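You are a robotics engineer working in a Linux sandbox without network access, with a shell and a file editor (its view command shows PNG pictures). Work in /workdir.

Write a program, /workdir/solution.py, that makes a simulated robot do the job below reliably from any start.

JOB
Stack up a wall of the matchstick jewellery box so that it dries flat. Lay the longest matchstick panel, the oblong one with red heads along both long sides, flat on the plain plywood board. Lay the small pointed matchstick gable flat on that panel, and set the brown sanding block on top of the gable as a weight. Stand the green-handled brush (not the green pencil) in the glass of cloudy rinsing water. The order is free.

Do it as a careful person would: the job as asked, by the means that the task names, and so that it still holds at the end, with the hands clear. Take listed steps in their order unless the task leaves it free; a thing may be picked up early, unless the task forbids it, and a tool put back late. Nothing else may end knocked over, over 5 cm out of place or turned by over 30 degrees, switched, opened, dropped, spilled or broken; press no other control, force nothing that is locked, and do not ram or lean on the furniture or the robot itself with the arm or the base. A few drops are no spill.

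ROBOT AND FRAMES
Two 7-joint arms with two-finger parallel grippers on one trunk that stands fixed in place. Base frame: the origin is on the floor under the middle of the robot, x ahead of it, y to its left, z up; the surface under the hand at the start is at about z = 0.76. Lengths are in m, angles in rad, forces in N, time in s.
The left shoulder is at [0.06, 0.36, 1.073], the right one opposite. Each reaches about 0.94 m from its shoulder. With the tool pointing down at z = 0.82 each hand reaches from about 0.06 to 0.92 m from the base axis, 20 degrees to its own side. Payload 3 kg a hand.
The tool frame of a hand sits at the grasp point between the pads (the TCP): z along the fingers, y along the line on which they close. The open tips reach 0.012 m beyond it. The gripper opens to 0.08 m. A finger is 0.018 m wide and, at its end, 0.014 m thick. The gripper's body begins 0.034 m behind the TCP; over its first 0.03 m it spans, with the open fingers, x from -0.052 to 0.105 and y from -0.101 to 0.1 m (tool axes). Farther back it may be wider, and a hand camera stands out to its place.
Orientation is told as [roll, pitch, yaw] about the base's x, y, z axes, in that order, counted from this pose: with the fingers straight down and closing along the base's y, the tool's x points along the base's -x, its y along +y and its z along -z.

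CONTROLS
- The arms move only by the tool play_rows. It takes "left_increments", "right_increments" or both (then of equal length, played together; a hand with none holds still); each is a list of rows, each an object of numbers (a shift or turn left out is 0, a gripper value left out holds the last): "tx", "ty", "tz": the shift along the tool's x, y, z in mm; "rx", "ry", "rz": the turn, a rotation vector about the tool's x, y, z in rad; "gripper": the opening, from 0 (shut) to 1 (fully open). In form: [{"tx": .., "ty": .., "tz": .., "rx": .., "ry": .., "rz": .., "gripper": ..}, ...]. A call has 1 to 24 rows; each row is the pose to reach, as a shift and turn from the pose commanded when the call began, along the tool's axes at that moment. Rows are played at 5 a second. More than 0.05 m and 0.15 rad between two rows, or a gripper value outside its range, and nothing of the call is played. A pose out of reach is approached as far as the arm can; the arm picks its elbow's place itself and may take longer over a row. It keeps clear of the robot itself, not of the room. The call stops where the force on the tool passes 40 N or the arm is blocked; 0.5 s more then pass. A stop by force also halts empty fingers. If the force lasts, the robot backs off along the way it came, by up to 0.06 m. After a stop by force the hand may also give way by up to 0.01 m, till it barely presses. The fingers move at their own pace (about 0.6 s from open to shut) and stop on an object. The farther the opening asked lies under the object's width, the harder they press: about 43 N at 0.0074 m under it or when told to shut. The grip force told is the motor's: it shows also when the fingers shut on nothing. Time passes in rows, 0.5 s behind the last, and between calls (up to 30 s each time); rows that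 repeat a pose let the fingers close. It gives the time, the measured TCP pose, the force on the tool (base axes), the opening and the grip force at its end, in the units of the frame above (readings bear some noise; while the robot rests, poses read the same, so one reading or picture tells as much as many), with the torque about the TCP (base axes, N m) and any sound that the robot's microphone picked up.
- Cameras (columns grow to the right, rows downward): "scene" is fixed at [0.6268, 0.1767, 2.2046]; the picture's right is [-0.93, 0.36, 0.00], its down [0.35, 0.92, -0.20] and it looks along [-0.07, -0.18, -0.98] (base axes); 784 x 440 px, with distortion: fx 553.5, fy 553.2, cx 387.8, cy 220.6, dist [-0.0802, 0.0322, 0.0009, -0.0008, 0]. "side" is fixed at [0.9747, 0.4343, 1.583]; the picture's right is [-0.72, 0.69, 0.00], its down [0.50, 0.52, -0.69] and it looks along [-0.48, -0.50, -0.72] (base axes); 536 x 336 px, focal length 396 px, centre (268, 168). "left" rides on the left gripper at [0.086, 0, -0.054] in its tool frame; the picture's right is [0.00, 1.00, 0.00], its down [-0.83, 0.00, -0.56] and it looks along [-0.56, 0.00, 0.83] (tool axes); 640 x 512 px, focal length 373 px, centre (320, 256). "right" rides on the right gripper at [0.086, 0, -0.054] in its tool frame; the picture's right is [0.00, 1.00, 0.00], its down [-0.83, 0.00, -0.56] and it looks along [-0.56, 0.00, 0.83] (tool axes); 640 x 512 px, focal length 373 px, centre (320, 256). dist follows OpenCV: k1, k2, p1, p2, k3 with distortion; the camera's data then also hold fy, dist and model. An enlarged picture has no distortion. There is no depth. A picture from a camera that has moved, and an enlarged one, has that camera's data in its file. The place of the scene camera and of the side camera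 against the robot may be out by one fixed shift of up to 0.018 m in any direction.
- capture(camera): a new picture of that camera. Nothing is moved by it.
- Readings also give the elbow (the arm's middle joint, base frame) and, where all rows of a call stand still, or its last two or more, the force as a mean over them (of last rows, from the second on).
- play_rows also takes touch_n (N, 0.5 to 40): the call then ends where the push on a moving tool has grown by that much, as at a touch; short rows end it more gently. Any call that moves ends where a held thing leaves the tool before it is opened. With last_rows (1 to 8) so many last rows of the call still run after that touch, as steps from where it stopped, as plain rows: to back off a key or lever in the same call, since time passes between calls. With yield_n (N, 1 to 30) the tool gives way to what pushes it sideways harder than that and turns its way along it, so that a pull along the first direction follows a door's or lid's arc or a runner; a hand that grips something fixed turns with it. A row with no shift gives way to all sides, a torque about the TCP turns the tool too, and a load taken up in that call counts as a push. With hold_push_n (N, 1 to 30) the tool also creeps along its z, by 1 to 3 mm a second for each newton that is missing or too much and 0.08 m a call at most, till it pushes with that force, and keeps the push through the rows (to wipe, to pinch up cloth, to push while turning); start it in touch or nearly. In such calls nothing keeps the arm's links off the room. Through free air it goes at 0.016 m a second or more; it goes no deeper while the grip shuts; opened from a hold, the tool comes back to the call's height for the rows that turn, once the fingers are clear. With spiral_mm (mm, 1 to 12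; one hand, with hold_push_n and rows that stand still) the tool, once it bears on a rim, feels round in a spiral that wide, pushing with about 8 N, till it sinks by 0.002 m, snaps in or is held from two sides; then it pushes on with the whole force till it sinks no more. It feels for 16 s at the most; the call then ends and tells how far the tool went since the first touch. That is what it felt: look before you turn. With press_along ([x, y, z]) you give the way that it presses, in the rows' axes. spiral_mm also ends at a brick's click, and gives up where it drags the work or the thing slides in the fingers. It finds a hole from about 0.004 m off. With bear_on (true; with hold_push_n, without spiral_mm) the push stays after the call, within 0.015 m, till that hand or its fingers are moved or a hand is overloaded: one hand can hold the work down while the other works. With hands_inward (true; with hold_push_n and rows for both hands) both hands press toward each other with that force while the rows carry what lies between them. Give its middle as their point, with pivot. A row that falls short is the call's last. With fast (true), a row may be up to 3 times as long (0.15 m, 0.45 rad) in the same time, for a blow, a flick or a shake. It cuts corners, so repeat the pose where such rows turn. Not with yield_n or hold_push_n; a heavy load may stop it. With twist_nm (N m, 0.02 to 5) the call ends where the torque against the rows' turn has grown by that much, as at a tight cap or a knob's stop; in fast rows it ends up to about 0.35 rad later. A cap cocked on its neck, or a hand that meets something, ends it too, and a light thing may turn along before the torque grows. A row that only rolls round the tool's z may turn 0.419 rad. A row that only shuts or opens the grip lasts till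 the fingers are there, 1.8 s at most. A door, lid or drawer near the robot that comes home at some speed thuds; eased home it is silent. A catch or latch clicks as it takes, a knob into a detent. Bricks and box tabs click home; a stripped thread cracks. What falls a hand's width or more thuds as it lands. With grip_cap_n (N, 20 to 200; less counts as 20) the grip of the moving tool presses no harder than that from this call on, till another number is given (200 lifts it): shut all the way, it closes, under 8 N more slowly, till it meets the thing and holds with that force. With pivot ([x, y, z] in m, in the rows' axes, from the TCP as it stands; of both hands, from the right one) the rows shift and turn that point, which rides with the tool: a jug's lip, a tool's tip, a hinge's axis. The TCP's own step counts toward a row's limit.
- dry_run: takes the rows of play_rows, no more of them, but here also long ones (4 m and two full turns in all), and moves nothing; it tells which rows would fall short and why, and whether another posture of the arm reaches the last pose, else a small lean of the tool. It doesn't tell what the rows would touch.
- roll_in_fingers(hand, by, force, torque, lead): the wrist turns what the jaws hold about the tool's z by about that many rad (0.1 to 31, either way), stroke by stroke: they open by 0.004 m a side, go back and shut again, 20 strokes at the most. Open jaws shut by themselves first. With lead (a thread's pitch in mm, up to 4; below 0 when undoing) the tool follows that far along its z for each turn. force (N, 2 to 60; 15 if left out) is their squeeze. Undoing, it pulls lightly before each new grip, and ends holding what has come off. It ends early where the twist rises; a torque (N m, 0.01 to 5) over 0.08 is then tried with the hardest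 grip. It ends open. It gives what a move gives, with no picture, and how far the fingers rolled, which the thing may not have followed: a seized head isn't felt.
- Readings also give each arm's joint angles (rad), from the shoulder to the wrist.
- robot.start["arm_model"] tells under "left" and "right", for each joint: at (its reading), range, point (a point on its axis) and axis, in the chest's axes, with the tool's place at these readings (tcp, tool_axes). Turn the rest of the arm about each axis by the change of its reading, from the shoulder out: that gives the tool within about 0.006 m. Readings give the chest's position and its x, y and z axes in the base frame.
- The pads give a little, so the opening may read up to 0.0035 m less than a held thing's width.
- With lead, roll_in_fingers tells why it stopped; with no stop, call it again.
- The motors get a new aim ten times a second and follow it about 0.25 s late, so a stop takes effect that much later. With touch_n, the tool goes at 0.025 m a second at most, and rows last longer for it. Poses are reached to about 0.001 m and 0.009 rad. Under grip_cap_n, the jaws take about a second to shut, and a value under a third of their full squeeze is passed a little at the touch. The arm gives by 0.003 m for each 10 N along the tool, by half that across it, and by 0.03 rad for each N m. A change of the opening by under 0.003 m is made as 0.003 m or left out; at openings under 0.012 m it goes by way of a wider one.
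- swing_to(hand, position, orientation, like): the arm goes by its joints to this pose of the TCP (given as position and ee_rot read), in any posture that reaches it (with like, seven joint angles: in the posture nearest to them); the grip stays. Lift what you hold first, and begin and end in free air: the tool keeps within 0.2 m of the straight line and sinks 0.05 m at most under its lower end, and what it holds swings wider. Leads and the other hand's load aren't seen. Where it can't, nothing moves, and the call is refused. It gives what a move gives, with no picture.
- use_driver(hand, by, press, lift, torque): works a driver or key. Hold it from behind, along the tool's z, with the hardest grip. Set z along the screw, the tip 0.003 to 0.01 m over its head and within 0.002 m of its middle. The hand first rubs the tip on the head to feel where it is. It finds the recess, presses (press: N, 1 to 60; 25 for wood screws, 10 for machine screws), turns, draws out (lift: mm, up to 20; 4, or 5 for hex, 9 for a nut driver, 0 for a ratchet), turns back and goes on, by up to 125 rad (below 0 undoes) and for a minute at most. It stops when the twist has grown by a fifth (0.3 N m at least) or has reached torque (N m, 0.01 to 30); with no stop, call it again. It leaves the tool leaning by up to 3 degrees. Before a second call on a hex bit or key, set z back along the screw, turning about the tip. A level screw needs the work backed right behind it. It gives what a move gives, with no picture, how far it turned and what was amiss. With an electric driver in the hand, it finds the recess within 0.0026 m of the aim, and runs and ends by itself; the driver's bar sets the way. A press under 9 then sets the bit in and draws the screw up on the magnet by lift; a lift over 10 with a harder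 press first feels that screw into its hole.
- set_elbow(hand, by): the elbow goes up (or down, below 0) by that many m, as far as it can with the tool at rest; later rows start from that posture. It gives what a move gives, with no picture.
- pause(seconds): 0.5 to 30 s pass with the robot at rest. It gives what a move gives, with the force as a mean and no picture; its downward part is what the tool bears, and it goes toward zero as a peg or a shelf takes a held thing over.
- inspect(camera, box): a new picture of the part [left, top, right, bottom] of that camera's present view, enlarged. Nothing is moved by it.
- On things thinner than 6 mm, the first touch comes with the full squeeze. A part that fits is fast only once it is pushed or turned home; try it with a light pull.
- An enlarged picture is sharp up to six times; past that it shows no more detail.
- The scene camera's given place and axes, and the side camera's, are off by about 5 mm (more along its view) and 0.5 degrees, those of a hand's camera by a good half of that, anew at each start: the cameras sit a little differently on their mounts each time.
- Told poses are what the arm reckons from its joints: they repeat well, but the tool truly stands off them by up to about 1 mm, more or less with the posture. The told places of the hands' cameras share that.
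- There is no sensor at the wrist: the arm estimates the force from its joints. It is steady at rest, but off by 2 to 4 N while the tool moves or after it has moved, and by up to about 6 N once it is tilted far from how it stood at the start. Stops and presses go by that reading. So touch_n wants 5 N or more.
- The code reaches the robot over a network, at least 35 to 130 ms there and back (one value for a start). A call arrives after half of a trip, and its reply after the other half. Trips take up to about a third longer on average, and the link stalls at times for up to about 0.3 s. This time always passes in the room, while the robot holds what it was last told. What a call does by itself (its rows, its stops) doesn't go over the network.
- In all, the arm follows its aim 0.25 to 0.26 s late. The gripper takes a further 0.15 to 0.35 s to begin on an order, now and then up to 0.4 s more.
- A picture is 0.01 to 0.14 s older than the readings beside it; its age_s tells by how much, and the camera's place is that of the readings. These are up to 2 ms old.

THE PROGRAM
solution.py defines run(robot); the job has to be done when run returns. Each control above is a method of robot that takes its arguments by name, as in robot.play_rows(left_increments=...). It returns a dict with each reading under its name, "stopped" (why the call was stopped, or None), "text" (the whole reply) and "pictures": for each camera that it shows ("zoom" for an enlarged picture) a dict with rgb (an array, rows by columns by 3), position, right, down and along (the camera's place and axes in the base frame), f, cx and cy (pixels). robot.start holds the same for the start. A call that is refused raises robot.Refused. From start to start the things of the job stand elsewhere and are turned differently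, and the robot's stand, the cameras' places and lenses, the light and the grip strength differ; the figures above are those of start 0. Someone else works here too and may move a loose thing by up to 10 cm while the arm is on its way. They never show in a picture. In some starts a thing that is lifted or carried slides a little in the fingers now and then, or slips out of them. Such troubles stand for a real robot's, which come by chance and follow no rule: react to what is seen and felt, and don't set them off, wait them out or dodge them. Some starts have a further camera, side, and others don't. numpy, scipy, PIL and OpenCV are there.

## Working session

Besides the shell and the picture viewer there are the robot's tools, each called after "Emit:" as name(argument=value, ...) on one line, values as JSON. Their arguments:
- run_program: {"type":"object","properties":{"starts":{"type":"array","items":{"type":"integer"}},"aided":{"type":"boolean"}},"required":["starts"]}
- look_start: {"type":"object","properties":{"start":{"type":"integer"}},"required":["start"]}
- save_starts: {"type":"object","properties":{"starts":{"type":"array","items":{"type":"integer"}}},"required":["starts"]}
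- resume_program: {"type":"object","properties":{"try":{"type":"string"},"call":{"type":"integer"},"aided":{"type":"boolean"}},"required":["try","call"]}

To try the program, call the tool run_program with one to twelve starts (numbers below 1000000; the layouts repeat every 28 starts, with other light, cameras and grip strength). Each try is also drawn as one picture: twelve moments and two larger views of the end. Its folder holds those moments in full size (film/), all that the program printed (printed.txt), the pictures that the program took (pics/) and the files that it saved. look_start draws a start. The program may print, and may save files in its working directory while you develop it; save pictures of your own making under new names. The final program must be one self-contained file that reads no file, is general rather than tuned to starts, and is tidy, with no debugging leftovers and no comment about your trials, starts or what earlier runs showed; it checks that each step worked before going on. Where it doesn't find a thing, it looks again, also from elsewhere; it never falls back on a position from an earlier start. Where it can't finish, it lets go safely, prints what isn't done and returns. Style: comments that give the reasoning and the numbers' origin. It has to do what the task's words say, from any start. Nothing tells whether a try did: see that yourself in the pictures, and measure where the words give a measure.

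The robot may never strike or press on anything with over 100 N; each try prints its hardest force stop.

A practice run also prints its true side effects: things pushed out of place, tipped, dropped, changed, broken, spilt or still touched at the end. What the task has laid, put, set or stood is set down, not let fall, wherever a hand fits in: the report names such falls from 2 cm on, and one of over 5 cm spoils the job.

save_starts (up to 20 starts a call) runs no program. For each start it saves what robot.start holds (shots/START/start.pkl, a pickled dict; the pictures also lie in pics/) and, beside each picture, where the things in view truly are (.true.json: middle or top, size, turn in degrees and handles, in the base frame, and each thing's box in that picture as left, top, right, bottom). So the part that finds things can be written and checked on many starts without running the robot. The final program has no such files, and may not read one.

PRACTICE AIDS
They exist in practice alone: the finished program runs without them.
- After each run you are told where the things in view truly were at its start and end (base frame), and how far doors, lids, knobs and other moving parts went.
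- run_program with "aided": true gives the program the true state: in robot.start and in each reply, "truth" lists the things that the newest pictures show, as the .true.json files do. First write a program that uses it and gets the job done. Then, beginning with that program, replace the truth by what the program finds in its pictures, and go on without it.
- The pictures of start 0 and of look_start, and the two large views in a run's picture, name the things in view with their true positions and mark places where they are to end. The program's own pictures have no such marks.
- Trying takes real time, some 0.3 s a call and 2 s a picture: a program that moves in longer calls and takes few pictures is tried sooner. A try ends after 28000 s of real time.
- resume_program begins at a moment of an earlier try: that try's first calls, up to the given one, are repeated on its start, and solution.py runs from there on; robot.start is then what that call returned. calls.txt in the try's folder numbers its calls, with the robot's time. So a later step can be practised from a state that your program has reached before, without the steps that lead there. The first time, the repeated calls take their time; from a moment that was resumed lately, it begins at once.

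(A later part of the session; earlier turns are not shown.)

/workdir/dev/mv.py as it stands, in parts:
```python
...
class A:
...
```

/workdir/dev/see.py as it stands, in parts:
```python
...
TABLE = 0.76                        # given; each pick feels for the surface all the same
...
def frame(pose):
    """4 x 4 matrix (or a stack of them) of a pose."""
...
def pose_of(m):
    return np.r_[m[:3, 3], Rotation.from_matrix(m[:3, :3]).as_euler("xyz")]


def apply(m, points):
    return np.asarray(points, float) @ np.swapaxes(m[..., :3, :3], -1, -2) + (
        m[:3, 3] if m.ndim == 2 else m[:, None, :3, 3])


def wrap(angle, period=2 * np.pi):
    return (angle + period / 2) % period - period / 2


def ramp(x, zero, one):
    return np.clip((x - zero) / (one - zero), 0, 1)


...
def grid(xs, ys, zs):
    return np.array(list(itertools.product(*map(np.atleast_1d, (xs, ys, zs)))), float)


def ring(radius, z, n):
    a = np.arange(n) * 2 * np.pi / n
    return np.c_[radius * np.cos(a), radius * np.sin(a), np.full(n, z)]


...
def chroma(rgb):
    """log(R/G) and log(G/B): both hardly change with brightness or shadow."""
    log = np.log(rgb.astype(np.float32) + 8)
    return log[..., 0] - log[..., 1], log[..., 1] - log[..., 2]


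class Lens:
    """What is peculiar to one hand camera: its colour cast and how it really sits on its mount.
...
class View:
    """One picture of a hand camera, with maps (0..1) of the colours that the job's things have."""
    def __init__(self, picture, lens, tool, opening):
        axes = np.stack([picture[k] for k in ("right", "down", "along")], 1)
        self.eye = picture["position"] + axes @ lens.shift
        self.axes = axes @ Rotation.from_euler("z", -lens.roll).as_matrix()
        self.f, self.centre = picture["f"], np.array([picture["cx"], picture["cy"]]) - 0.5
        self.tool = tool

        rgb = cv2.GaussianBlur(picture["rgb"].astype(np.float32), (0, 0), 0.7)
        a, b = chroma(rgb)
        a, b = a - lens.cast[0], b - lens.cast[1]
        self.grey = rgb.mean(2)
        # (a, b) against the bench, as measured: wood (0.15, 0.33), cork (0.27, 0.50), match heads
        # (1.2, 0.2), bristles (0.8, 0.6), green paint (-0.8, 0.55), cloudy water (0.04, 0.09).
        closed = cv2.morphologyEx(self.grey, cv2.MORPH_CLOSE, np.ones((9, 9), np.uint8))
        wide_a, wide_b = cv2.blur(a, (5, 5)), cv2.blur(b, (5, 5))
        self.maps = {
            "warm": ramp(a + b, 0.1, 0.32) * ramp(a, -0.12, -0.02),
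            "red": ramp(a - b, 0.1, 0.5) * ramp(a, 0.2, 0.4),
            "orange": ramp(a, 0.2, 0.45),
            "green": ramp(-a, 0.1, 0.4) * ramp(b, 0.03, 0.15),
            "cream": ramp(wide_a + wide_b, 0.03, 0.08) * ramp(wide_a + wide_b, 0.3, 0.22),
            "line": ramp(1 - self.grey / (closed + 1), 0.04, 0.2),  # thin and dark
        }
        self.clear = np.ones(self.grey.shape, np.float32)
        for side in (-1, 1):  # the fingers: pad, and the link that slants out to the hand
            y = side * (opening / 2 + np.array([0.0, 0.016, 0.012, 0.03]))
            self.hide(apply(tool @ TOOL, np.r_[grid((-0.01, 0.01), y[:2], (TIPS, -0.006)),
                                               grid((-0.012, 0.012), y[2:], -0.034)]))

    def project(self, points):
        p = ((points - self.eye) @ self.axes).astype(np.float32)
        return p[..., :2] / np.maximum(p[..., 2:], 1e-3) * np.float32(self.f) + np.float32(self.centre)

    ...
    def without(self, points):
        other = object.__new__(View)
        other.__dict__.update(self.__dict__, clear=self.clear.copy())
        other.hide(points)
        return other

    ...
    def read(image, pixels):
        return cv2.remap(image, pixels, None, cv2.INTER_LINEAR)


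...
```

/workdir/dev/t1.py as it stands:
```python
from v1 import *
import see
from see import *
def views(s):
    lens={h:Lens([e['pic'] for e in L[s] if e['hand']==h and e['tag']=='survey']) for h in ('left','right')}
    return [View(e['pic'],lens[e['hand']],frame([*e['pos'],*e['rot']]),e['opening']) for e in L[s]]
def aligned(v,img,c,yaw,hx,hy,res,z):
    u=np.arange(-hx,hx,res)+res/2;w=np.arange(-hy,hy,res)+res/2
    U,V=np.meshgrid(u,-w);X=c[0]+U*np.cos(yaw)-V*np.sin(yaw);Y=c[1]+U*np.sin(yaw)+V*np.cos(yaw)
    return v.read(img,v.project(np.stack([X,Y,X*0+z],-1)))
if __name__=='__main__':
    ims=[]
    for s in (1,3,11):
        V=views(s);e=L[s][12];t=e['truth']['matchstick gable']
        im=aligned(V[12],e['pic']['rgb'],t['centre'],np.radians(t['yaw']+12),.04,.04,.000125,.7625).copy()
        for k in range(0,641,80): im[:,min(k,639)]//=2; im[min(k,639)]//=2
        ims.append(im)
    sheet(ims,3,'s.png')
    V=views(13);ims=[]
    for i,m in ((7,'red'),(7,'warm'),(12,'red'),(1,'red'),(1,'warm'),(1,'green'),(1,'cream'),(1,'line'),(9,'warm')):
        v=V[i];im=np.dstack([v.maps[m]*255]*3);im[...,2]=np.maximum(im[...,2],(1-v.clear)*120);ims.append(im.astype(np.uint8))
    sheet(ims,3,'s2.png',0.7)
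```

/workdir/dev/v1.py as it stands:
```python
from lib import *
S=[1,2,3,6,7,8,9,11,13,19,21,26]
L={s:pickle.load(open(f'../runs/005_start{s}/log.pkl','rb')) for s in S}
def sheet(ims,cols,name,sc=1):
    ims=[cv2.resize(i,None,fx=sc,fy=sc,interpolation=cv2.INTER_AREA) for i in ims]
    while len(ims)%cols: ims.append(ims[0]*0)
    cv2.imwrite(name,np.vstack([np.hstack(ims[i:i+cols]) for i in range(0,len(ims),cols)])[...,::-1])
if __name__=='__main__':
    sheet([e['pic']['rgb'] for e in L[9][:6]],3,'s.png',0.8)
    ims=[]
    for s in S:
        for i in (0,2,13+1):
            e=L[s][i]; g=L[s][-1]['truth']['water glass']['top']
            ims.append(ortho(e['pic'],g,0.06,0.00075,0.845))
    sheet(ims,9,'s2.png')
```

```bash
cd /workdir/dev; cat > shapes.py <<'E'
from see import *


# ----------------------------------------------------------------------------------------------
# The things. Sizes are measured in close pictures and by the opening of the jaws. Each is pinched
# along its own y. A cue is (colour map, points that have the colour, points that do not).
# ----------------------------------------------------------------------------------------------
def oblong(length, width):
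    return np.array([(-1, -1), (1, -1), (1, 1), (-1, 1)]) * (length / 2, width / 2)


def along(path, n):
    """n points on each leg of a path, short of its corners, and the normals to its right."""
    path = np.asarray(path, float)
    legs = np.diff(path, axis=0)
    points = path[:-1, None] + legs[:, None] * np.linspace(0.12, 0.88, n)[:, None]
    normals = legs[:, ::-1] * (1, -1) / np.linalg.norm(legs, axis=1)[:, None]
    return points.reshape(-1, 2), np.repeat(normals, n, 0)


def at(points, z):
    return np.c_[points, np.broadcast_to(z, len(points))]


OUTLINE = {
    "board": oblong(0.150, 0.080),
    "panel": oblong(0.148, 0.0755),
    "block": oblong(0.110, 0.062),
    "brush": oblong(0.190, 0.008),
    "glass": ring(0.037, 0, 12)[:, :2],
    # About its centre of area, apex along y: a straight foot and two slightly bowed slopes.
    "gable": np.array([(-0.035, -0.018), (0.035, -0.018), (0.0365, -0.01), (0.019, 0.0123),
                       (0, 0.0325), (-0.019, 0.0123), (-0.0365, -0.01)]),
}
HEIGHT = dict(board=0.004, panel=0.005, gable=0.003, block=0.030, brush=0.008, glass=0.085)
HEADS = np.array([(0.035, -0.012), (0.017, 0.0105), (0, 0.0295), (-0.017, 0.0105), (-0.035, -0.012)])
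RIM, WATER, BOTTOM, BORE = 0.0345, 0.056, 0.009, 0.031  # glass: rim radius, levels, inner radius
TIP = 0.095                                             # brush: from its middle to the bristles' end


def solid(name):
    return np.r_[at(OUTLINE[name], 0), at(OUTLINE[name], HEIGHT[name])]


def silhouette(name, margin, n, eye, sides=slice(None)):
    """Points just in and just off a box's outline: the foot of a side that faces the eye, else its top."""
    points, normals = (p.reshape(4, n, 2)[sides].reshape(-1, 2)
                       for p in along(OUTLINE[name][[0, 1, 2, 3, 0]], n))
    facing = 0.5 if eye is None else ((eye[:2] - points) * normals).sum(1) > 0
    z = HEIGHT[name] * (1 - facing)
    return at(points - margin * normals, z), at(points + margin * normals, z)


def cues(name, margin, n, eye=None):
    """What tells this thing from all others, with points `margin` to both sides of its edges."""
    top = HEIGHT[name]
    if name == "board":
        face = grid(np.linspace(-0.06, 0.06, n), (-0.033, 0, 0.033), top)
        return [("warm", *silhouette(name, margin, n, eye, slice(0, 4, 2))),
                ("warm", *silhouette(name, margin, n, eye, slice(1, 4, 2))),
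                ("plain", face, None)]
    if name == "block":
        margin *= 2 if eye is None else 1  # its sides show, by how much is not known yet
        face = grid(np.linspace(-0.042, 0.042, n), (-0.018, 0, 0.018), top)
        return [("cork", *silhouette(name, margin, n, eye, slice(0, 4, 2))),
                ("cork", *silhouette(name, margin, n, eye, slice(1, 4, 2))),
                ("cork", face, None)]
    if name == "panel":
        x, bands, end = np.linspace(-0.066, 0.066, 2 * n), np.array([-1, 1]), 0.074
        return [("red", grid(x, 0.0355 * bands, top - 0.001),
                 grid(x[::2], np.outer((-1, 1), 0.0355 + bands * (0.002 + margin)).ravel(), top - 0.001)),
                ("warm", *silhouette(name, margin, n, eye, slice(1, 4, 2))),
                ("warm", grid(np.linspace(-0.066, 0.066, 5 * n), (-0.015, 0.015), top), None)]
    if name == "gable":
        line, normals = along(HEADS, n // 2 + 1)
        foot = np.linspace(-0.026, 0.026, n)
        aside = np.r_[line + (0.002 + margin) * normals, line - (0.002 + margin) * normals]
        return [("red", at(line, top), at(aside, top)),
                ("red", at(line, top), np.r_[grid(foot, -0.016, top), at(HEADS[[0, -1]] * (1.1, 1.2 + 80 * margin), top)]),
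                ("warm", grid(foot, -0.018 + margin, top), grid(foot, -0.018 - margin, top))]
    if name == "brush":
        z = top / 2 - 0.001
        x = np.linspace(-0.088, 0.046, 2 * n)
        radius = np.interp(x, (-TIP, 0.03), (0.002, 0.0037)) + margin
        ferrule = grid(np.linspace(0.058, 0.076, n), 0, z)
        return [("green", grid(x, 0, z), np.r_[at(np.c_[x, radius], z), at(np.c_[x, -radius], z)]),
                ("green", grid((-TIP + 2 * margin, 0.051 - 2 * margin), 0, z),
                 grid((-TIP - 2 * margin, 0.051 + 2 * margin), 0, z)),
                ("orange", grid((0.087, 0.09), 0, z), np.r_[ferrule, grid(-TIP - np.arange(1, n + 1) * 0.012 / n, 0, z)])]
    return [("line", ring(RIM, top - 0.001, 4 * n), ring(RIM + 0.001 + margin, top - 0.001, 4 * n)),
            ("cream", np.r_[ring(0.02, WATER, 2 * n), ring(0.009, WATER, n)], ring(0.07, WATER, 2 * n))]


def sample(view, colour, poses, points):
    """Colour and visibility at these points of a thing, for each of many poses."""
    pixels = view.project(apply(poses, points))
    return View.read(view.maps[colour], pixels), View.read(view.clear, pixels)


def agreement(name, poses, views, margin, n, settled=False):
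    """For each pose and cue: how well the pictures bear it out (1 fully, 0 not), and the share seen.

    With `settled`, all poses lie near the first, whose hidden points then count for none of them;
    else a fit would be drawn to where more of the thing can be seen.
    """
    sums = 0
    for view in views:
        eye = apply(np.linalg.inv(poses[0]), view.eye) if settled else None
        parts = []
        for colour, *sets in cues(name, margin, n, eye):
            for points in sets:
                if points is None:
                    parts.append((np.zeros(len(poses)), np.ones(len(poses))))
                    continue
                value, clear = sample(view, colour, poses, points)
                clear = np.broadcast_to(clear[0], clear.shape) if settled else clear
                parts.append(((value * clear).mean(1), clear.mean(1)))
        sums = sums + np.array(parts)
    value, seen = sums[:, 0] / (sums[:, 1] + 1e-3), sums[:, 1]
    seen = np.minimum(seen[0::2], seen[1::2])
    return ((value[0::2] - value[1::2]) * (seen > 0.02)).T, np.minimum(seen, 1).T


FLAT, PINCHED = (0, 1, 5), (0, 1, 2, 4)  # how a thing can move when it lies, and in the jaws


def refine(name, pose, views, free=FLAT, reach=0.004):
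    """Climb to the best fit near a pose. Gives the pose, its worst cue and the share seen."""
    steps = np.zeros((3 ** len(free), 6))
    steps[:, free] = list(itertools.product((0, -1, 1), repeat=len(free)))
    steps[:, 3:] /= np.abs(OUTLINE[name]).max()  # a turn moves the far end as far as a shift does
    step = reach
    for _ in range(40):
        poses = pose @ frame(steps * step)
        score = sum(agreement(name, poses, views, margin, 8, True)[0].sum(1)
                    for margin in (0.0006 + step / 2, 0.0012 + step))
        best = np.argmax(score - 1e-3 * np.count_nonzero(steps, axis=1))
        pose = poses[best]
        if best == 0:
            step /= 2
            if step < 0.0002:
                break
    fit, seen = agreement(name, pose[None], views, 0.004, 8, True)
    return pose, fit[0], seen[0]


def search(name, views, z, around=None):
    """The best fit for a thing that lies at height z: anywhere, or within 0.14 m of a place."""
    colour, level = {"board": ("plain", 0.004), "panel": ("warm", 0.005), "gable": ("warm", 0.003), "block": ("cork", 0.03),
                     "brush": ("green", 0.003), "glass": ("cream", WATER)}[name]
    step = 0.002 if name == "brush" else 0.004
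    spots = grid(np.arange(0.25, 1.0, step), np.arange(-0.8, 0.8, step), z).reshape(-1, 100, 3)
    votes = np.zeros(spots.shape[:2])
    for view in views:
        pixels = view.project(spots + (0, 0, level))
        votes = np.maximum(votes, View.read(view.maps[colour] * view.clear, pixels))
    spots = spots[votes > 0.6]
    if around is not None:
        spots = spots[np.linalg.norm(spots[:, :2] - around[:2], axis=1) < 0.14]
    return spots
E
python - <<'E'
import sys; sys.path.insert(0,'/workdir/dev')
from t1 import *
# colour statistics of board / block / panel faces
for s in S:
    V=views(s); out=[]
    for i in (2,5,8,9,10):
        e=L[s][i]; v=V[i]
        rgb=cv2.GaussianBlur(e['pic']['rgb'].astype(np.float32),(0,0),.7); a,b=chroma(rgb)
        ln=Lens([x['pic'] for x in L[s] if x['hand']==e['hand'] and x['tag']=='survey'])
        ab=cv2.blur(a+b-sum(ln.cast),(5,5)); g=np.log(v.grey+8); tex=np.sqrt(cv2.blur((g-cv2.blur(g,(7,7)))**2,(7,7)))
        for k,z,dy in (('plywood base',.764,0),('sanding block',.79,0),('long matchstick panel',.765,6)):
            if i in (8,9) and k!='sanding block' or i==10 and k!='plywood base': continue
            if i==2 and k=='sanding block' or i==5 and k!='sanding block': continue
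            t=e['truth'][k]; A=[aligned(v,m,t['centre'],np.radians(t['yaw']+dy),.04,.02,.002,z) for m in (ab,tex,v.clear)]
            m=A[2]>.99
            out.append('%s%d %.2f-%.2f %.2f-%.2f'%(k[:2],i,*np.percentile(A[0][m],[5,95]),*np.percentile(A[1][m],[5,95])) if m.any() else '-')
    print(s,' | '.join(out))
E
```

```text
1 pl2 0.42-0.54 0.01-0.03 | - | sa5 0.74-0.89 0.07-0.14 | sa8 0.70-0.99 0.06-0.22 | sa9 0.70-1.12 0.04-0.22 | pl10 0.39-0.55 0.00-0.01
2 pl2 0.49-0.61 0.01-0.02 | lo2 0.46-0.59 0.02-0.06 | sa5 0.71-0.86 0.07-0.16 | sa8 0.68-0.97 0.06-0.22 | sa9 0.73-1.13 0.05-0.21 | pl10 0.45-0.62 0.00-0.01
3 pl2 0.42-0.55 0.01-0.03 | - | sa5 0.70-0.84 0.05-0.11 | sa8 0.67-0.96 0.05-0.19 | sa9 0.65-1.02 0.04-0.18 | pl10 0.44-0.61 0.00-0.01
6 pl2 0.43-0.55 0.01-0.03 | lo2 0.34-0.50 0.02-0.10 | sa5 0.70-0.83 0.07-0.14 | sa8 0.66-0.99 0.06-0.22 | sa9 0.70-1.09 0.05-0.22 | pl10 0.45-0.61 0.00-0.01
7 pl2 0.44-0.60 0.01-0.02 | lo2 0.27-0.44 0.01-0.04 | sa5 0.60-0.73 0.04-0.10 | sa8 0.57-0.85 0.04-0.17 | sa9 0.52-1.00 0.03-0.16 | pl10 0.40-0.59 0.01-0.01
8 pl2 0.45-0.57 0.01-0.02 | lo2 0.49-0.65 0.02-0.07 | sa5 0.70-0.84 0.06-0.12 | sa8 0.69-1.01 0.06-0.21 | sa9 0.74-1.11 0.04-0.20 | pl10 0.40-0.58 0.00-0.01
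9 pl2 0.45-0.58 0.01-0.02 | lo2 0.51-0.59 0.02-0.04 | sa5 0.68-0.81 0.05-0.11 | sa8 0.65-0.93 0.05-0.18 | sa9 0.69-1.07 0.04-0.19 | pl10 0.48-0.64 0.00-0.01
11 pl2 0.41-0.56 0.01-0.02 | lo2 0.29-0.47 0.02-0.06 | sa5 0.72-0.86 0.06-0.14 | sa8 0.68-0.99 0.06-0.21 | sa9 0.70-1.13 0.05-0.20 | pl10 0.38-0.53 0.00-0.01
13 pl2 0.40-0.51 0.01-0.02 | lo2 0.34-0.45 0.02-0.04 | sa5 0.66-0.80 0.06-0.15 | sa8 0.63-0.93 0.06-0.21 | sa9 0.66-1.06 0.05-0.21 | pl10 0.37-0.52 0.00-0.01
19 pl2 0.39-0.51 0.01-0.02 | - | sa5 0.66-0.79 0.04-0.09 | sa8 0.63-0.89 0.04-0.16 | sa9 0.62-0.97 0.03-0.16 | pl10 0.36-0.53 0.00-0.01
21 pl2 0.40-0.52 0.01-0.02 | lo2 0.32-0.48 0.03-0.08 | sa5 0.65-0.81 0.06-0.14 | sa8 0.63-0.95 0.06-0.20 | sa9 0.63-1.06 0.04-0.20 | pl10 0.35-0.52 0.00-0.01
26 pl2 0.47-0.60 0.01-0.03 | lo2 0.46-0.58 0.05-0.11 | sa5 0.71-0.84 0.04-0.09 | sa8 0.69-0.94 0.04-0.15 | sa9 0.70-1.09 0.04-0.17 | pl10 0.45-0.63 0.01-0.01
```

```bash
cd /workdir/dev; python - <<'E'
s=open('see.py').read()
s=s.replace('''        wide_a, wide_b = cv2.blur(a, (5, 5)), cv2.blur(b, (5, 5))
        self.maps = {
            "warm": ramp(a + b, 0.1, 0.32) * ramp(a, -0.12, -0.02),
''','''        tint = cv2.blur(a + b, (5, 5))
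        log = np.log(self.grey + 8)
        grain = np.sqrt(abs(cv2.blur((log - cv2.blur(log, (7, 7))) ** 2, (7, 7))))  # ply 0.02, cork 0.1
        warm = ramp(a + b, 0.1, 0.32) * ramp(a, -0.12, -0.02)
        self.maps = {
            "warm": warm,
            "plain": warm * ramp(grain, 0.06, 0.03),
            "cork": ramp(a + b + 3 * np.minimum(grain, 0.07), 0.62, 0.8) * ramp(a - b, 0.2, 0),
''').replace('ramp(wide_a + wide_b, 0.03, 0.08) * ramp(wide_a + wide_b, 0.3, 0.22)','ramp(tint, 0.03, 0.08) * ramp(tint, 0.3, 0.22)')
open('see.py','w').write(s)
s=open('shapes.py').read()
s=s[:s.index('def search(')]+'''# The colour at each thing's middle, that point's height, and how far the colour goes all round it.
CORE = dict(board=("plain", 0.004, 0.022), panel=("warm", 0.005, 0.024), gable=("warm", 0.003, 0.008),
            block=("cork", 0.03, 0.016), brush=("green", 0.003, 0), glass=("cream", WATER, 0.012))


def search(name, view, z, around=None):
    """The likeliest poses, in one view, of a thing lying at height z (within 0.14 m of `around`)."""
    colour, level, radius = CORE[name]
    step = 0.002 if name in ("brush", "glass") else 0.003
    spots = grid_image(np.arange(0.25, 1.0, step), np.arange(-0.8, 0.8, step), z)
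    pixels = view.project(spots + (0, 0, level))
    on = View.read(view.maps[colour], pixels) > 0.5
    hidden = View.read(view.clear, pixels) < 0.5
    size = 2 * round(radius / step) + 1
    disc = cv2.getStructuringElement(cv2.MORPH_ELLIPSE, (size, size))
    spots = spots[on & ~hidden & (cv2.blur((on | hidden) * 1.0, disc.shape) > 0.85)]
    if around is not None:
        spots = spots[np.linalg.norm(spots[:, :2] - around[:2], axis=1) < 0.14]
    if not len(spots):
        return []
    yaws = {"glass": [0], "gable": np.arange(36) * np.pi / 18, "brush": np.arange(180) * np.pi / 90}.get(
        name, np.arange(36) * np.pi / 36)
    turned = frame(np.c_[np.zeros((len(yaws), 5)), yaws])
    best = np.full(len(spots), -np.inf)
    poses = np.zeros((len(spots), 4, 4))
    for turn in turned:
        trial = np.repeat(turn[None], len(spots), 0)
        trial[:, :3, 3] = spots
        fit, seen = agreement(name, trial[:30000], [view], 0.004, 4)
        score = (fit * np.sqrt(seen)).sum(1)
        better = np.flatnonzero(score > best[:30000])
        best[better], poses[better] = score[better], trial[better]
    found = []
    while len(found) < 3 and best.max() > 0.8:
        found.append(poses[np.argmax(best)])
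        best[np.linalg.norm(spots - found[-1][:3, 3], axis=1) < 0.03] = -np.inf
    return found


def grid_image(xs, ys, z):
    return np.dstack(np.broadcast_arrays(xs[:, None], ys, z))
'''
open('shapes.py','w').write(s)
E
cat > t2.py <<'E'
from t1 import *
from shapes import *
import time
NM=dict(board=('plywood base',0),panel=('long matchstick panel',6),gable=('matchstick gable',12-90),block=('sanding block',0),brush=('glue brush',0),glass=('rinsing glass',0))
def truth(T,n):
    k,dy=NM[n]
    if k not in T: return None
    t=T[k]; m=frame([*t['centre'][:2],.76,0,0,np.radians(t['yaw']+dy)])
    if n=='gable': m=m@frame([-0.003,-0.004,0,0,0,0])
    return m
if __name__=='__main__':
  for n in sys.argv[1:]:
    R=[];F=[];t0=time.time()
    for s in S:
        V=views(s); best=[]
        for i in range(6):
            T=dict(L[s][-1]['truth']);T.update(L[s][i]['truth']);tm=truth(T,n)
            for c in search(n,V[i],.76):
                p,fit,seen=refine(n,c,[V[i]],FLAT if n!='glass' else (0,1))
                e=pose_of(np.linalg.inv(tm)@p)
                ok=np.hypot(*e[:2])<.012
                q=fit.min()*seen.mean()
                (R if ok else F).append((q,s,i,fit.round(2).tolist(),seen.round(2).tolist(),(p[:2,3]).round(2).tolist()))
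                if ok: best.append((q,i,e,fit,seen))
        if best:
            q,i,e,fit,seen=max(best,key=lambda b:b[0]); print(n,s,len(best),'q %.2f'%q,i,(e[:2]*1000).round(1),round(np.degrees(wrap(e[5],np.pi if n in('board','panel','block') else 2*np.pi)),1),fit.round(2),seen.round(2))
        else: print(n,s,'NONE')
    print('false',*sorted(F,reverse=True)[:3],sep='\n   '); print('time',(time.time()-t0)/12)
E
python t2.py board panel block
```

```text
board 1 8 q 0.99 1 [ 1.2 -0.2] -0.1 [1.   1.   0.99] [1. 1. 1.]
board 2 7 q 0.99 0 [-0.  -1.1] -0.4 [1.   1.   0.99] [1. 1. 1.]
board 3 10 q 0.99 1 [-0.8 -0.4] 0.6 [1.   1.   0.99] [1. 1. 1.]
board 6 8 q 0.97 1 [-0.8  1.7] -0.1 [1.   1.   0.99] [0.94 1.   1.  ]
board 7 6 q 0.99 2 [0.7 1.1] 0.1 [1.   1.   0.99] [1. 1. 1.]
board 8 8 q 1.00 1 [0.2 3. ] -0.3 [1. 1. 1.] [1. 1. 1.]
board 9 10 q 0.99 2 [-0.7  0.9] 0.7 [0.99 1.   0.99] [1. 1. 1.]
board 11 9 q 0.93 2 [0.8 1.1] 0.1 [1.   1.   0.93] [1. 1. 1.]
board 13 7 q 1.00 1 [-2.3  1.6] -0.1 [1. 1. 1.] [1. 1. 1.]
board 19 9 q 0.99 5 [-3.4  1.8] -0.3 [1.   1.   0.99] [1. 1. 1.]
board 21 6 q 0.99 1 [-3.4 -2. ] 0.7 [1.   1.   0.99] [1. 1. 1.]
board 26 7 q 0.99 0 [0.5 0.3] 0.2 [1.   1.   0.99] [1. 1. 1.]
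false
   (np.float64(0.4162504162504163), 3, 4, [0.75, 0.5, 0.74], [1.0, 0.5, 1.0], [0.47, -0.01])
   (np.float64(0.3703237437323684), 26, 5, [0.87, 0.44, 0.73], [1.0, 0.51, 1.0], [0.39, -0.2])
   (np.float64(0.30623752992231773), 13, 1, [0.52, 1.0, 0.31], [1.0, 1.0, 1.0], [0.76, 0.05])
time 0.8467097282409668
panel 1 5 q 0.99 5 [-0.9 -0.5] -1.0 [0.99 1.   1.  ] [1. 1. 1.]
panel 2 8 q 0.99 4 [ 1.2 -1.4] -0.5 [0.99 1.   1.  ] [1. 1. 1.]
panel 3 4 q 0.87 4 [-0.4 -1.4] -0.6 [0.87 1.   1.  ] [1. 1. 1.]
panel 6 4 q 0.79 5 [1.5 4.3] -1.0 [0.97 0.98 0.99] [0.88 0.62 0.96]
panel 7 7 q 0.96 4 [ 4.4 -0.9] -0.0 [0.96 0.99 0.96] [1. 1. 1.]
panel 8 7 q 1.00 4 [-0.2 -1. ] -0.2 [1. 1. 1.] [1. 1. 1.]
panel 9 5 q 0.95 4 [1.4 1.2] -0.7 [0.95 1.   1.  ] [1. 1. 1.]
panel 11 5 q 0.90 5 [-1.  -1.7] -0.7 [0.9 1.  1. ] [1. 1. 1.]
panel 13 6 q 0.97 5 [-0.9 -2.4] -0.7 [0.97 1.   1.  ] [1. 1. 1.]
panel 19 3 q 0.93 4 [-3.2  2.5] -0.7 [0.93 1.   1.  ] [1. 1. 1.]
panel 21 5 q 0.95 5 [0.6 3.7] -0.1 [0.95 0.99 0.98] [1. 1. 1.]
panel 26 4 q 0.93 4 [-1.4  1.1] -0.7 [0.93 1.   1.  ] [1. 1. 1.]
false
   (np.float64(0.4793034388188765), 6, 4, [0.9, 1.0, 0.94], [0.55, 0.5, 0.54], [0.81, 0.73])
   (np.float64(0.4781823600312155), 21, 4, [0.98, 1.0, 0.99], [0.48, 0.5, 0.48], [0.76, 0.73])
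   (np.float64(0.46640055537838504), 9, 4, [0.95, 1.0, 0.99], [0.49, 0.5, 0.48], [0.76, 0.73])
time 2.0318776965141296
block 1 3 q 1.00 3 [-0.8 -2. ] -0.1 [1. 1. 1.] [1. 1. 1.]
block 2 8 q 1.00 5 [-3.3  0.2] 0.1 [1. 1. 1.] [1. 1. 1.]
block 3 4 q 1.00 3 [-2.4  1. ] 0.3 [1. 1. 1.] [1. 1. 1.]
block 6 4 q 1.00 4 [ 1.1 -1.4] 0.4 [1. 1. 1.] [1. 1. 1.]
block 7 5 q 0.87 5 [-2.4  1.7] 1.2 [0.89 0.87 0.95] [1. 1. 1.]
block 8 3 q 1.00 3 [-1.5  0.5] 0.3 [1. 1. 1.] [1. 1. 1.]
block 9 7 q 1.00 5 [0.2 0.8] -0.4 [1. 1. 1.] [1. 1. 1.]
block 11 3 q 1.00 4 [0.5 1.6] -1.1 [1. 1. 1.] [1. 1. 1.]
block 13 6 q 1.00 5 [-2.4  0.1] -0.4 [1. 1. 1.] [1. 1. 1.]
block 19 5 q 0.99 5 [3.4 1.6] -0.7 [1.   1.   0.99] [1. 1. 1.]
block 21 8 q 0.99 5 [-1.4 -0.8] -0.9 [1.   1.   0.99] [1. 1. 1.]
block 26 3 q 1.00 3 [ 0.4 -0.3] -0.2 [1. 1. 1.] [1. 1. 1.]
false
   (np.float64(0.44184568413457914), 7, 1, [0.59, 0.52, 0.52], [0.61, 0.94, 1.0], [0.56, 0.05])
   (np.float64(0.38000876335175965), 2, 3, [0.38, 0.39, 0.8], [1.0, 1.0, 1.0], [0.75, 0.57])
   (np.float64(0.35936541885107787), 2, 4, [0.37, 0.47, 0.75], [0.94, 1.0, 1.0], [0.75, 0.6])
time 0.8025896350542704
```

```bash
cd /workdir/dev; python t2.py gable brush glass
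```

```text
gable 1 2 q 0.87 1 [0.2 2.3] 0.7 [0.87 0.88 0.91] [1. 1. 1.]
gable 2 2 q 0.55 1 [-0.6  0.9] -0.5 [0.55 0.55 0.92] [1. 1. 1.]
gable 3 4 q 0.80 2 [-0.4  0.4] 0.9 [0.8  0.8  0.98] [1. 1. 1.]
gable 6 3 q 0.88 2 [1.3 1.4] 0.1 [0.88 0.89 0.92] [1. 1. 1.]
gable 7 5 q 0.64 1 [2.5 0.7] 0.6 [0.64 0.64 0.95] [1. 1. 1.]
gable 8 3 q 0.74 4 [ 0.8 -2.7] 1.3 [0.84 0.85 0.86] [0.92 0.82 0.88]
gable 9 2 q 0.49 2 [1.2 1.6] 0.6 [0.49 0.49 0.92] [1. 1. 1.]
gable 11 2 q 0.61 1 [1.8 1.4] 0.3 [0.61 0.61 0.84] [1. 1. 1.]
gable 13 4 q 0.61 5 [-3.6 -0.1] 0.5 [0.61 0.61 0.98] [1. 1. 1.]
gable 19 2 q 0.50 4 [-0.4  5.7] 1.4 [0.68 0.68 0.81] [0.98 0.74 0.5 ]
gable 21 2 q 0.87 1 [-1.9 -3.3] 0.8 [0.9  0.91 0.87] [1. 1. 1.]
gable 26 4 q 0.88 1 [0.1 1.1] 0.0 [0.88 0.9  0.92] [1. 1. 1.]
false
   (np.float32(0.3084992), 13, 4, [0.5, 0.550000011920929, 0.5], [1.0, 0.6000000238418579, 0.25], [0.79, 0.08])
   (np.float32(0.26417497), 11, 1, [0.4300000071525574, 0.4699999988079071, 0.33000001311302185], [1.0, 0.8999999761581421, 0.5], [0.81, 0.1])
   (np.float32(0.2612999), 6, 4, [0.4399999976158142, 0.47999998927116394, 0.5699999928474426], [0.8999999761581421, 0.5, 0.3799999952316284], [0.8, 0.58])
time 2.6113161047299704
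brush 1 3 q 1.00 1 [0.5 1. ] 0.0 [1. 1. 1.] [1. 1. 1.]
brush 2 3 q 0.79 2 [-3.4  0.4] 0.2 [0.81 0.79 1.  ] [1. 1. 1.]
brush 3 3 q 0.99 1 [ 1.5 -0.7] 0.0 [0.99 1.   1.  ] [1. 1. 1.]
brush 6 4 q 0.99 1 [2.1 1.2] -0.1 [0.99 0.99 1.  ] [1. 1. 1.]
brush 7 3 q 0.98 0 [-2.6 -1.1] 0.7 [0.98 1.   1.  ] [1. 1. 1.]
brush 8 3 q 0.99 1 [0.5 3.5] -0.3 [1.   0.99 1.  ] [1. 1. 1.]
brush 9 4 q 0.99 1 [1.8 1.4] 0.1 [0.99 1.   1.  ] [1. 1. 1.]
brush 11 4 q 0.99 1 [ 0.4 -0.5] 0.1 [0.99 1.   1.  ] [1. 1. 1.]
brush 13 3 q 0.99 1 [3.2 0.1] 0.0 [1.   0.99 1.  ] [1. 1. 1.]
brush 19 3 q 1.00 1 [ 2.9 -0.8] -0.2 [1. 1. 1.] [1. 1. 1.]
brush 21 4 q 0.99 1 [2.3 4.6] -0.1 [1.   1.   0.99] [1. 1. 1.]
brush 26 2 q 1.00 1 [ 0.1 -0.1] -0.2 [1. 1. 1.] [1. 1. 1.]
false
   (np.float32(0.41275293), 7, 2, [0.7799999713897705, 0.4099999964237213, 0.8100000023841858], [1.0, 1.0, 1.0], [0.83, -0.19])
   (np.float32(0.35492268), 2, 2, [0.8199999928474426, 0.6600000262260437, 0.8999999761581421], [0.5, 0.550000011920929, 0.5600000023841858], [0.88, -0.19])
   (np.float32(0.3434066), 26, 0, [0.3400000035762787, 0.5, 0.9800000190734863], [1.0, 1.0, 1.0], [0.63, -0.61])
time 2.399568200111389
glass 1 3 q 0.85 5 [ 0.5 -1.6] -101.0 [0.85 0.99] [1. 1.]
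glass 2 1 q 0.74 0 [-1.8 -1. ] -121.0 [0.74 0.99] [1. 1.]
glass 3 4 q 0.80 0 [0.4 0.3] 123.0 [0.8 1. ] [1. 1.]
glass 6 3 q 0.86 2 [-1.6  0.2] -169.0 [0.95 1.  ] [1.  0.8]
glass 7 1 q 0.82 0 [-0.7  0.2] 72.0 [0.82 0.99] [1. 1.]
glass 8 3 q 0.51 1 [ 2.4 -1.6] 4.0 [0.88 1.  ] [0.59 0.56]
glass 9 4 q 0.86 2 [ 1.  -0.2] -58.0 [0.86 1.  ] [1. 1.]
glass 11 2 q 0.55 0 [0.3 0.7] 178.0 [0.55 1.  ] [1. 1.]
glass 13 3 q 0.95 2 [-2.2 -1.5] 174.0 [0.95 0.99] [1. 1.]
glass 19 4 q 0.77 0 [1.7 2.6] 71.0 [0.77 0.96] [1. 1.]
glass 21 3 q 0.98 2 [-1.1  4.7] 41.0 [0.98 1.  ] [1. 1.]
glass 26 3 q 0.92 2 [0.2 0.2] 130.0 [0.92 1.  ] [1. 1.]
false
   (np.float32(0.5558584), 3, 1, [0.5600000023841858, 0.6600000262260437], [1.0, 1.0], [0.82, -0.26])
   (np.float32(0.40282193), 13, 2, [0.4000000059604645, 0.6299999952316284], [1.0, 1.0], [0.48, -0.33])
   (np.float32(0.39426023), 8, 2, [0.41999998688697815, 0.5899999737739563], [1.0, 0.8799999952316284], [0.43, -0.4])
time 0.5147759517033895
```

```bash
cd /workdir/dev; sed -i 's/"red": ramp(a - b, 0.1, 0.5) \* ramp(a, 0.2, 0.4)/"red": ramp(a - b, 0, 0.3) * ramp(a, 0.2, 0.35)/' see.py
sed -i 's/np.r_\[ring(0.02, WATER, 2 \* n), ring(0.009, WATER, n)\]/np.r_[ring(0.025, WATER, 2 * n), ring(0.012, WATER, n)]/' shapes.py
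python t2.py gable glass | cut -c1-110
cat > t3.py <<'E'
from t2 import *
np.set_printoptions(suppress=True,linewidth=200)
VV={s:views(s) for s in S}
for n,idx in (('panel',(6,7)),('block',(8,9)),('board',(10,)),('gable',(11,12)),('brush',(13,)),('glass',(14,))):
  for i in idx:
    E=[];Q=[]
    for s in S:
        v=VV[s][i]; tm=truth(L[s][i]['truth'],n)
        p,fit,seen=refine(n,tm@frame([.003,-.003,0,0,0,.03]),[v],FLAT if n!='glass' else (0,1))
        d=v.tool[:3,:3].T@(p[:3,3]-tm[:3,3])
        E.append([d[0]*1e3,d[1]*1e3,np.degrees(pose_of(np.linalg.inv(tm)@p)[5])]);Q.append([*fit,*seen])
    E=np.array(E);Q=np.array(Q)
    print(n,i,'mean',np.median(E,0).round(1),'x',E[:,0].round(1),'\n      y',E[:,1].round(1),'yaw sd',E[:,2].std().round(1),'\n      fit/seen med',np.median(Q,0).round(2),'min',np.sort(Q,0)[1].round(2))
E
python t3.py
```

```text
gable 1 2 q 0.91 1 [0.2 2.1] 0.7 [0.97 0.98 0.91] [1. 1. 1.]
gable 2 2 q 0.87 1 [-0.6  0.6] -0.1 [0.87 0.88 0.9 ] [1. 1. 1.]
gable 3 4 q 0.96 2 [-0.4  0.4] 1.3 [0.96 0.97 0.97] [1. 1. 1.]
gable 6 3 q 0.92 2 [1.3 1.4] 0.1 [0.94 0.98 0.92] [1. 1. 1.]
gable 7 5 q 0.93 1 [2.7 0.3] 1.0 [0.93 0.94 0.93] [1. 1. 1.]
gable 8 3 q 0.79 2 [-1.  -2.6] 1.3 [0.91 0.92 0.79] [1. 1. 1.]
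gable 9 2 q 0.87 2 [1.5 1.4] 1.0 [0.87 0.88 0.91] [1. 1. 1.]
gable 11 2 q 0.83 1 [1.8 1.1] -0.1 [0.89 0.9  0.83] [1. 1. 1.]
gable 13 4 q 0.90 1 [-2.   2.2] 0.5 [0.9  0.91 0.97] [1. 1. 1.]
gable 19 2 q 0.59 4 [-0.2  5.6] 1.0 [0.94 0.95 0.8 ] [0.98 0.74 0.5 ]
gable 21 2 q 0.91 2 [-1.6 -3.7] 0.0 [0.92 0.94 0.91] [1. 1. 1.]
gable 26 5 q 0.92 1 [-0.  1.] 0.0 [0.96 0.99 0.92] [1. 1. 1.]
false
   (np.float32(0.32984668), 21, 4, [0.46000000834465027, 0.47999998927116394, 0.6700000166893005], [1.0, 0.779
   (np.float32(0.26417497), 11, 1, [0.49000000953674316, 0.5299999713897705, 0.33000001311302185], [1.0, 0.899
   (np.float32(0.262198), 1, 1, [0.6700000166893005, 0.699999988079071, 1.0], [0.75, 0.30000001192092896, 0.11
time 2.7083952824274697
glass 1 3 q 0.85 5 [ 0.5 -1.6] -101.0 [0.85 0.99] [1. 1.]
glass 2 1 q 0.74 0 [-1.8 -1. ] -121.0 [0.74 0.99] [1. 1.]
glass 3 4 q 0.80 0 [0.4 0.3] 123.0 [0.8  0.99] [1. 1.]
glass 6 3 q 0.86 2 [-1.6  0.2] -169.0 [0.95 0.99] [1.  0.8]
glass 7 1 q 0.82 0 [-0.7  0.2] 72.0 [0.82 0.99] [1. 1.]
glass 8 3 q 0.48 1 [ 2.6 -1.8] 4.0 [0.83 0.97] [0.59 0.56]
glass 9 4 q 0.86 2 [ 1.  -0.2] -58.0 [0.86 1.  ] [1. 1.]
glass 11 2 q 0.55 0 [0.3 0.7] 178.0 [0.55 1.  ] [1. 1.]
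glass 13 3 q 0.95 2 [-2.2 -1.5] 174.0 [0.95 0.97] [1. 1.]
glass 19 5 q 0.77 0 [1.7 2.6] 71.0 [0.77 0.95] [1. 1.]
glass 21 3 q 0.98 2 [-1.1  4.7] 41.0 [0.98 0.99] [1. 1.]
glass 26 3 q 0.92 2 [0.2 0.2] 130.0 [0.92 0.99] [1. 1.]
false
   (np.float32(0.5236853), 3, 1, [0.550000011920929, 0.5199999809265137], [1.0, 1.0], [0.82, -0.26])
   (np.float32(0.39426023), 8, 2, [0.41999998688697815, 0.46000000834465027], [1.0, 0.8799999952316284], [0.43
   (np.float32(0.39395806), 9, 0, [0.38999998569488525, 0.6399999856948853], [1.0, 1.0], [0.52, -0.27])
time 0.5140816966692606
panel 6 mean [-0.2  1.1 -0.8] x [-0.1 -0.9 -1.8  0.9 -0.1  0.9 -0.3 -1.1 -0.3 -0.8 -0.1 -0.1] 
      y [ 0.1  0.2  0.7  2.3  0.7 -0.1  2.4  0.7  1.4  1.9  2.1  1.9] yaw sd 0.3 
      fit/seen med [1. 1. 1. 1. 1. 1.] min [1.   1.   0.99 1.   1.   1.  ]
panel 7 mean [ 0.2  1.6 -1. ] x [ 0.1  1.2 -0.4  0.9 -0.6  0.6  0.4 -0.1 -0.5  0.2  0.2  0.7] 
      y [ 0.4  3.1  0.4  2.  -0.1 -0.1  2.1 -0.1  1.4  1.8  2.8  1.8] yaw sd 0.6 
      fit/seen med [1.   1.   0.99 1.   1.   1.  ] min [1.   0.99 0.98 1.   1.   1.  ]
block 8 mean [ 0.1  1.  -0.1] x [-1.9 -2.4  0.9  1.6 -3.4  2.4  0.9 -0.1 -2.2 -4.5  0.4  0.7] 
      y [ 1.1  1.4  1.6  0.7  0.8 -0.4  1.1  1.4  0.8  1.   1.4  0.7] yaw sd 0.4 
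      fit/seen med [0.99 0.91 1.   1.   1.   1.  ] min [0.95 0.54 0.99 1.   1.   1.  ]
block 9 mean [-3.1  0.1 -0.1] x [ 1.8 -3.1 -2.9  1.9 -3.9 -2.1 -3.1 -3.9  2.4 -4.4 -3.9 -3.8] 
      y [ 0.4  0.1  0.9  0.2  2.1 -0.3  0.2 -0.  -0.2 -1.3 -0.5  2.3] yaw sd 0.4 
      fit/seen med [1.  0.5 1.  1.  1.  1. ] min [0.97 0.5  0.98 1.   1.   1.  ]
board 10 mean [1.  0.2 0.1] x [ 0.7  1.6 -0.1  1.6  0.9  1.4  1.8  0.1  1.2  0.6  1.6  0.6] 
      y [ 0.4 -0.2 -0.1 -0.7  0.2 -0.4  0.6  0.1  0.6  0.1  1.9  0.2] yaw sd 0.3 
      fit/seen med [1. 1. 1. 1. 1. 1.] min [1. 1. 1. 1. 1. 1.]
gable 11 mean [ 1.4 -0.1  0.1] x [ 1.4  1.6  0.9  1.6 -0.6  2.4  1.5  0.1  1.3  2.1  1.3  1.6] 
      y [ 1.  -0.3 -0.3  1.  -0.5 -0.2  1.8 -0.7 -0.1  1.6  0.9 -0.6] yaw sd 0.5 
      fit/seen med [0.96 1.   0.89 1.   1.   1.  ] min [0.95 0.99 0.71 1.   1.   1.  ]
gable 12 mean [ 1.4 -0.   0.5] x [ 1.6  2.1  1.1  0.9  0.1  1.4 10.3  1.4  1.1  2.3  1.1  1.9] 
      y [ 0.5 -0.3  0.2  1.2 -0.5  0.  -5.6 -0.3 -0.6  1.3  0.7 -0.1] yaw sd 0.6 
      fit/seen med [0.95 0.99 0.89 1.   1.   1.  ] min [0.93 0.94 0.73 0.9  0.9  1.  ]
brush 13 mean [ 3.1  0.3 -0.2] x [2.3 5.1 3.6 2.4 5.1 3.4 2.1 3.6 2.9 3.9 2.9 2.4] 
      y [-0.  -0.1 -0.5  0.8  0.8 -0.9  0.8 -0.2  1.5  0.7  2.1 -0.5] yaw sd 0.4 
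      fit/seen med [1.  1.  1.  1.  0.5 0.5] min [0.87 0.99 0.98 0.99 0.5  0.5 ]
glass 14 mean [1.3 0.2 1.7] x [0.8 2.1 1.4 0.9 1.1 2.1 1.2 0.9 2.  2.  1.6 0.9] 
      y [ 0.3 -0.3  0.1  0.4  0.2 -0.9  0.4 -0.1  0.6  0.1  1.8  0.1] yaw sd 0.0 
      fit/seen med [0.91 1.   1.   1.  ] min [0.87 0.94 1.   1.  ]
```

```bash
cd /workdir/dev; cat > t4.py <<'E'
from t2 import *
def draw(v,rgb,n,p,colour=None,margin=.002):
    im=rgb.copy() if colour is None else np.dstack([(v.maps[colour]*200).astype(np.uint8)]*3)
    im[v.clear<.5,2]=160
    for c,a,b in cues(n,margin,8,apply(np.linalg.inv(p),v.eye)):
        for pts,col in ((a,(0,255,0)),(b,(255,0,255))):
            if pts is None: continue
            for u in v.project(apply(p,pts)): cv2.circle(im,tuple(np.clip(u,-9999,9999).round().astype(int).tolist()),2,col,-1)
    return im
if __name__=='__main__':
    ims=[]
    for s,n,i,c in ((2,'block',8,'cork'),(2,'block',9,'cork'),(2,'block',9,None),(2,'panel',7,None),(7,'gable',12,None),(11,'glass',0,None)):
        v=views(s)[i];e=L[s][i];p,fit,seen=refine(n,truth({**L[s][-1]['truth'],**e['truth']},n),[v]);ims.append(draw(v,e['pic']['rgb'],n,p,c))
    sheet(ims,3,'s.png',.8)
E
python t4.py
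```

```text
(no output)
```

View /workdir/dev/s.png

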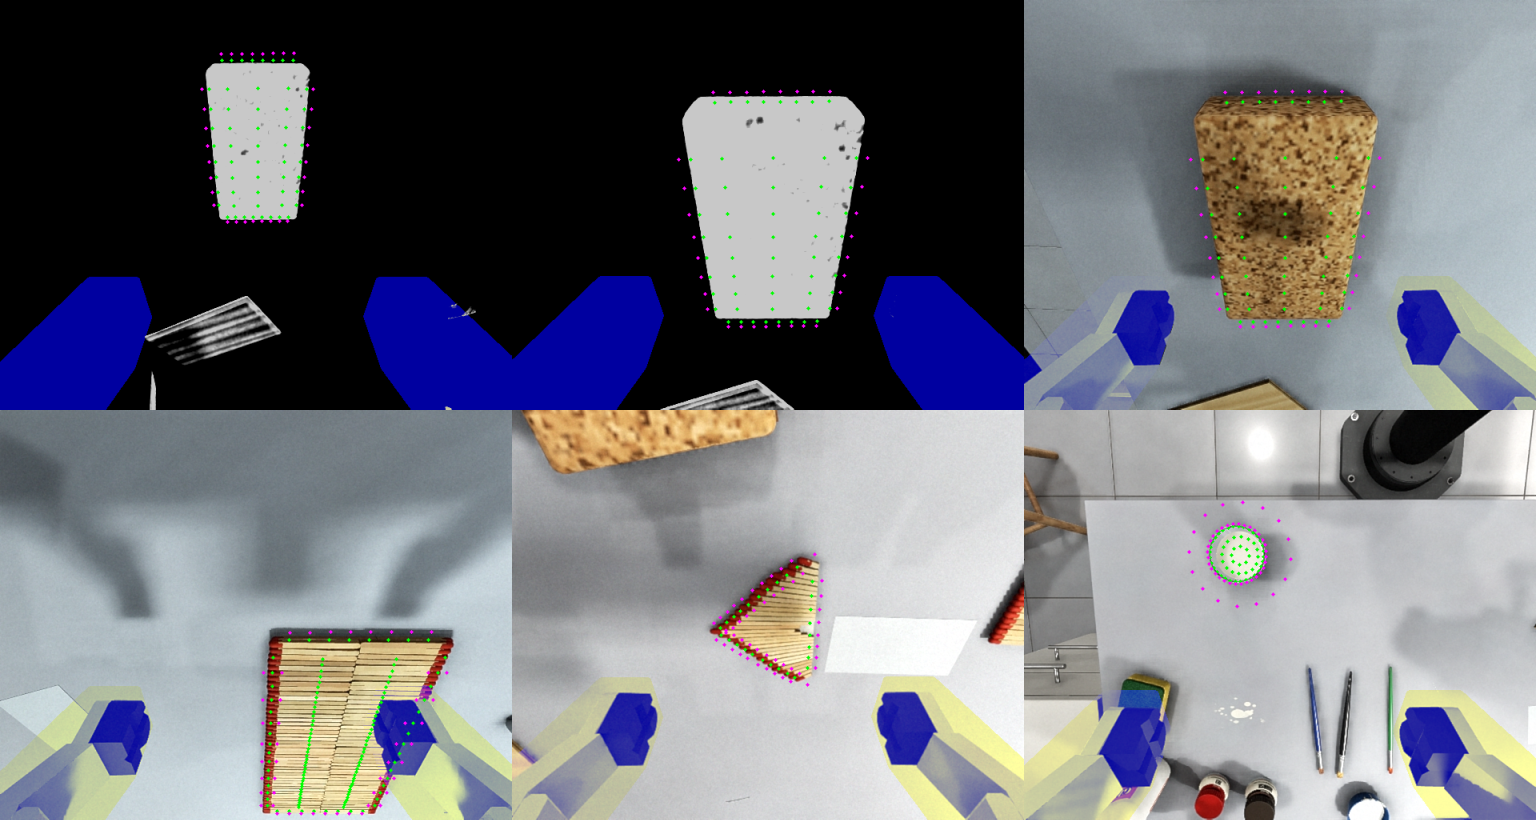

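```bash
cd /workdir/dev; python - <<'E'
s=open('shapes.py').read()
s=s.replace('''    z = HEIGHT[name] * (1 - facing)
''','''    z = HEIGHT[name] * np.interp(facing, (0, 1), (0.9, 0.15))  # the edges are rounded
''')
open('shapes.py','w').write(s)
s=open('see.py').read()
s=s.replace('''        self.clear = np.ones(''','''        busy = (abs(a) > 0.15) | (abs(b) > 0.2) | (grain > 0.07) | (self.grey < 0.3 * np.median(self.grey))
        self.busy = busy.astype(np.uint8)  # all that is not bare bench, nor a soft shadow on it
        self.clear = np.ones(''')
open('see.py','w').write(s)
E
cat > hull.py <<'E'
from shapes import *
class Clutter:
    """Upper bounds for the height of everything else on the bench.

    A point in the air is free if any view sees bare bench through it. What no view frees counts as
    solid, so flat things come out too high, never too low.
    """
    STEP, X0, Y0 = 0.003, 0.25, -0.9
    LEVELS = (0.002, 0.006, 0.012, 0.02, 0.03, 0.042, 0.056, 0.075, 0.1, 0.14, 0.2, 0.3)

    def __init__(self, views, things):
        cells = grid_image(np.arange(self.X0, 1.15, self.STEP), np.arange(self.Y0, -self.Y0, self.STEP), TABLE)
        maps = []
        for view in views:
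            for name, pose in things.items():  # these are counted where they are at the time
                view = view.without(apply(pose, solid(name) + 0.004 * np.sign(solid(name) * (1, 1, 0))))
            busy = view.busy * view.clear.astype(np.uint8)
            for outline in cv2.findContours(busy, cv2.RETR_EXTERNAL, cv2.CHAIN_APPROX_SIMPLE)[0]:
                cv2.drawContours(busy, [outline], 0, 1, -1)  # white things show by their outline
            busy = cv2.erode(busy, np.ones((3, 3), np.uint8))
            maps.append((view, np.dstack([busy, 1 - busy]) * view.clear[..., None]))
        self.height = np.zeros(cells.shape[:2], np.float32)
        standing = True
        for level, bound in zip(self.LEVELS, self.LEVELS[1:]):
            seen = np.max([View.read(both, view.project(cells + (0, 0, level))) for view, both in maps], 0)
            standing = standing & (seen[..., 0] > 0.5) & (seen[..., 1] < 0.5)
            self.height[standing] = bound
E
cat > t5.py <<'E'
from t2 import *
from hull import *
ims=[];im2=[]
for s in (7,9,13,1):
    V=views(s)[:6];T={**L[s][-1]['truth'],**L[s][0]['truth']}
    t0=time.time();C=Clutter(V,{n:truth(T,n) for n in NM});print(time.time()-t0)
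    h=C.height[::-1,::-1]
    ims.append(cv2.applyColorMap(np.clip(np.sqrt(h/.14)*255,0,255).astype(np.uint8),cv2.COLORMAP_JET)[...,::-1])
    if s in(7,13):
      for i in (0,1,4):
        im=L[s][i]['pic']['rgb'].copy();im[V[i].busy>0,0]=255;im2.append(im)
sheet(ims,2,'s.png',1.3);sheet(im2,3,'s2.png',.75)
E
python t5.py
```

```text
0.5919723510742188
0.564434289932251
0.6971011161804199
0.6238002777099609
```

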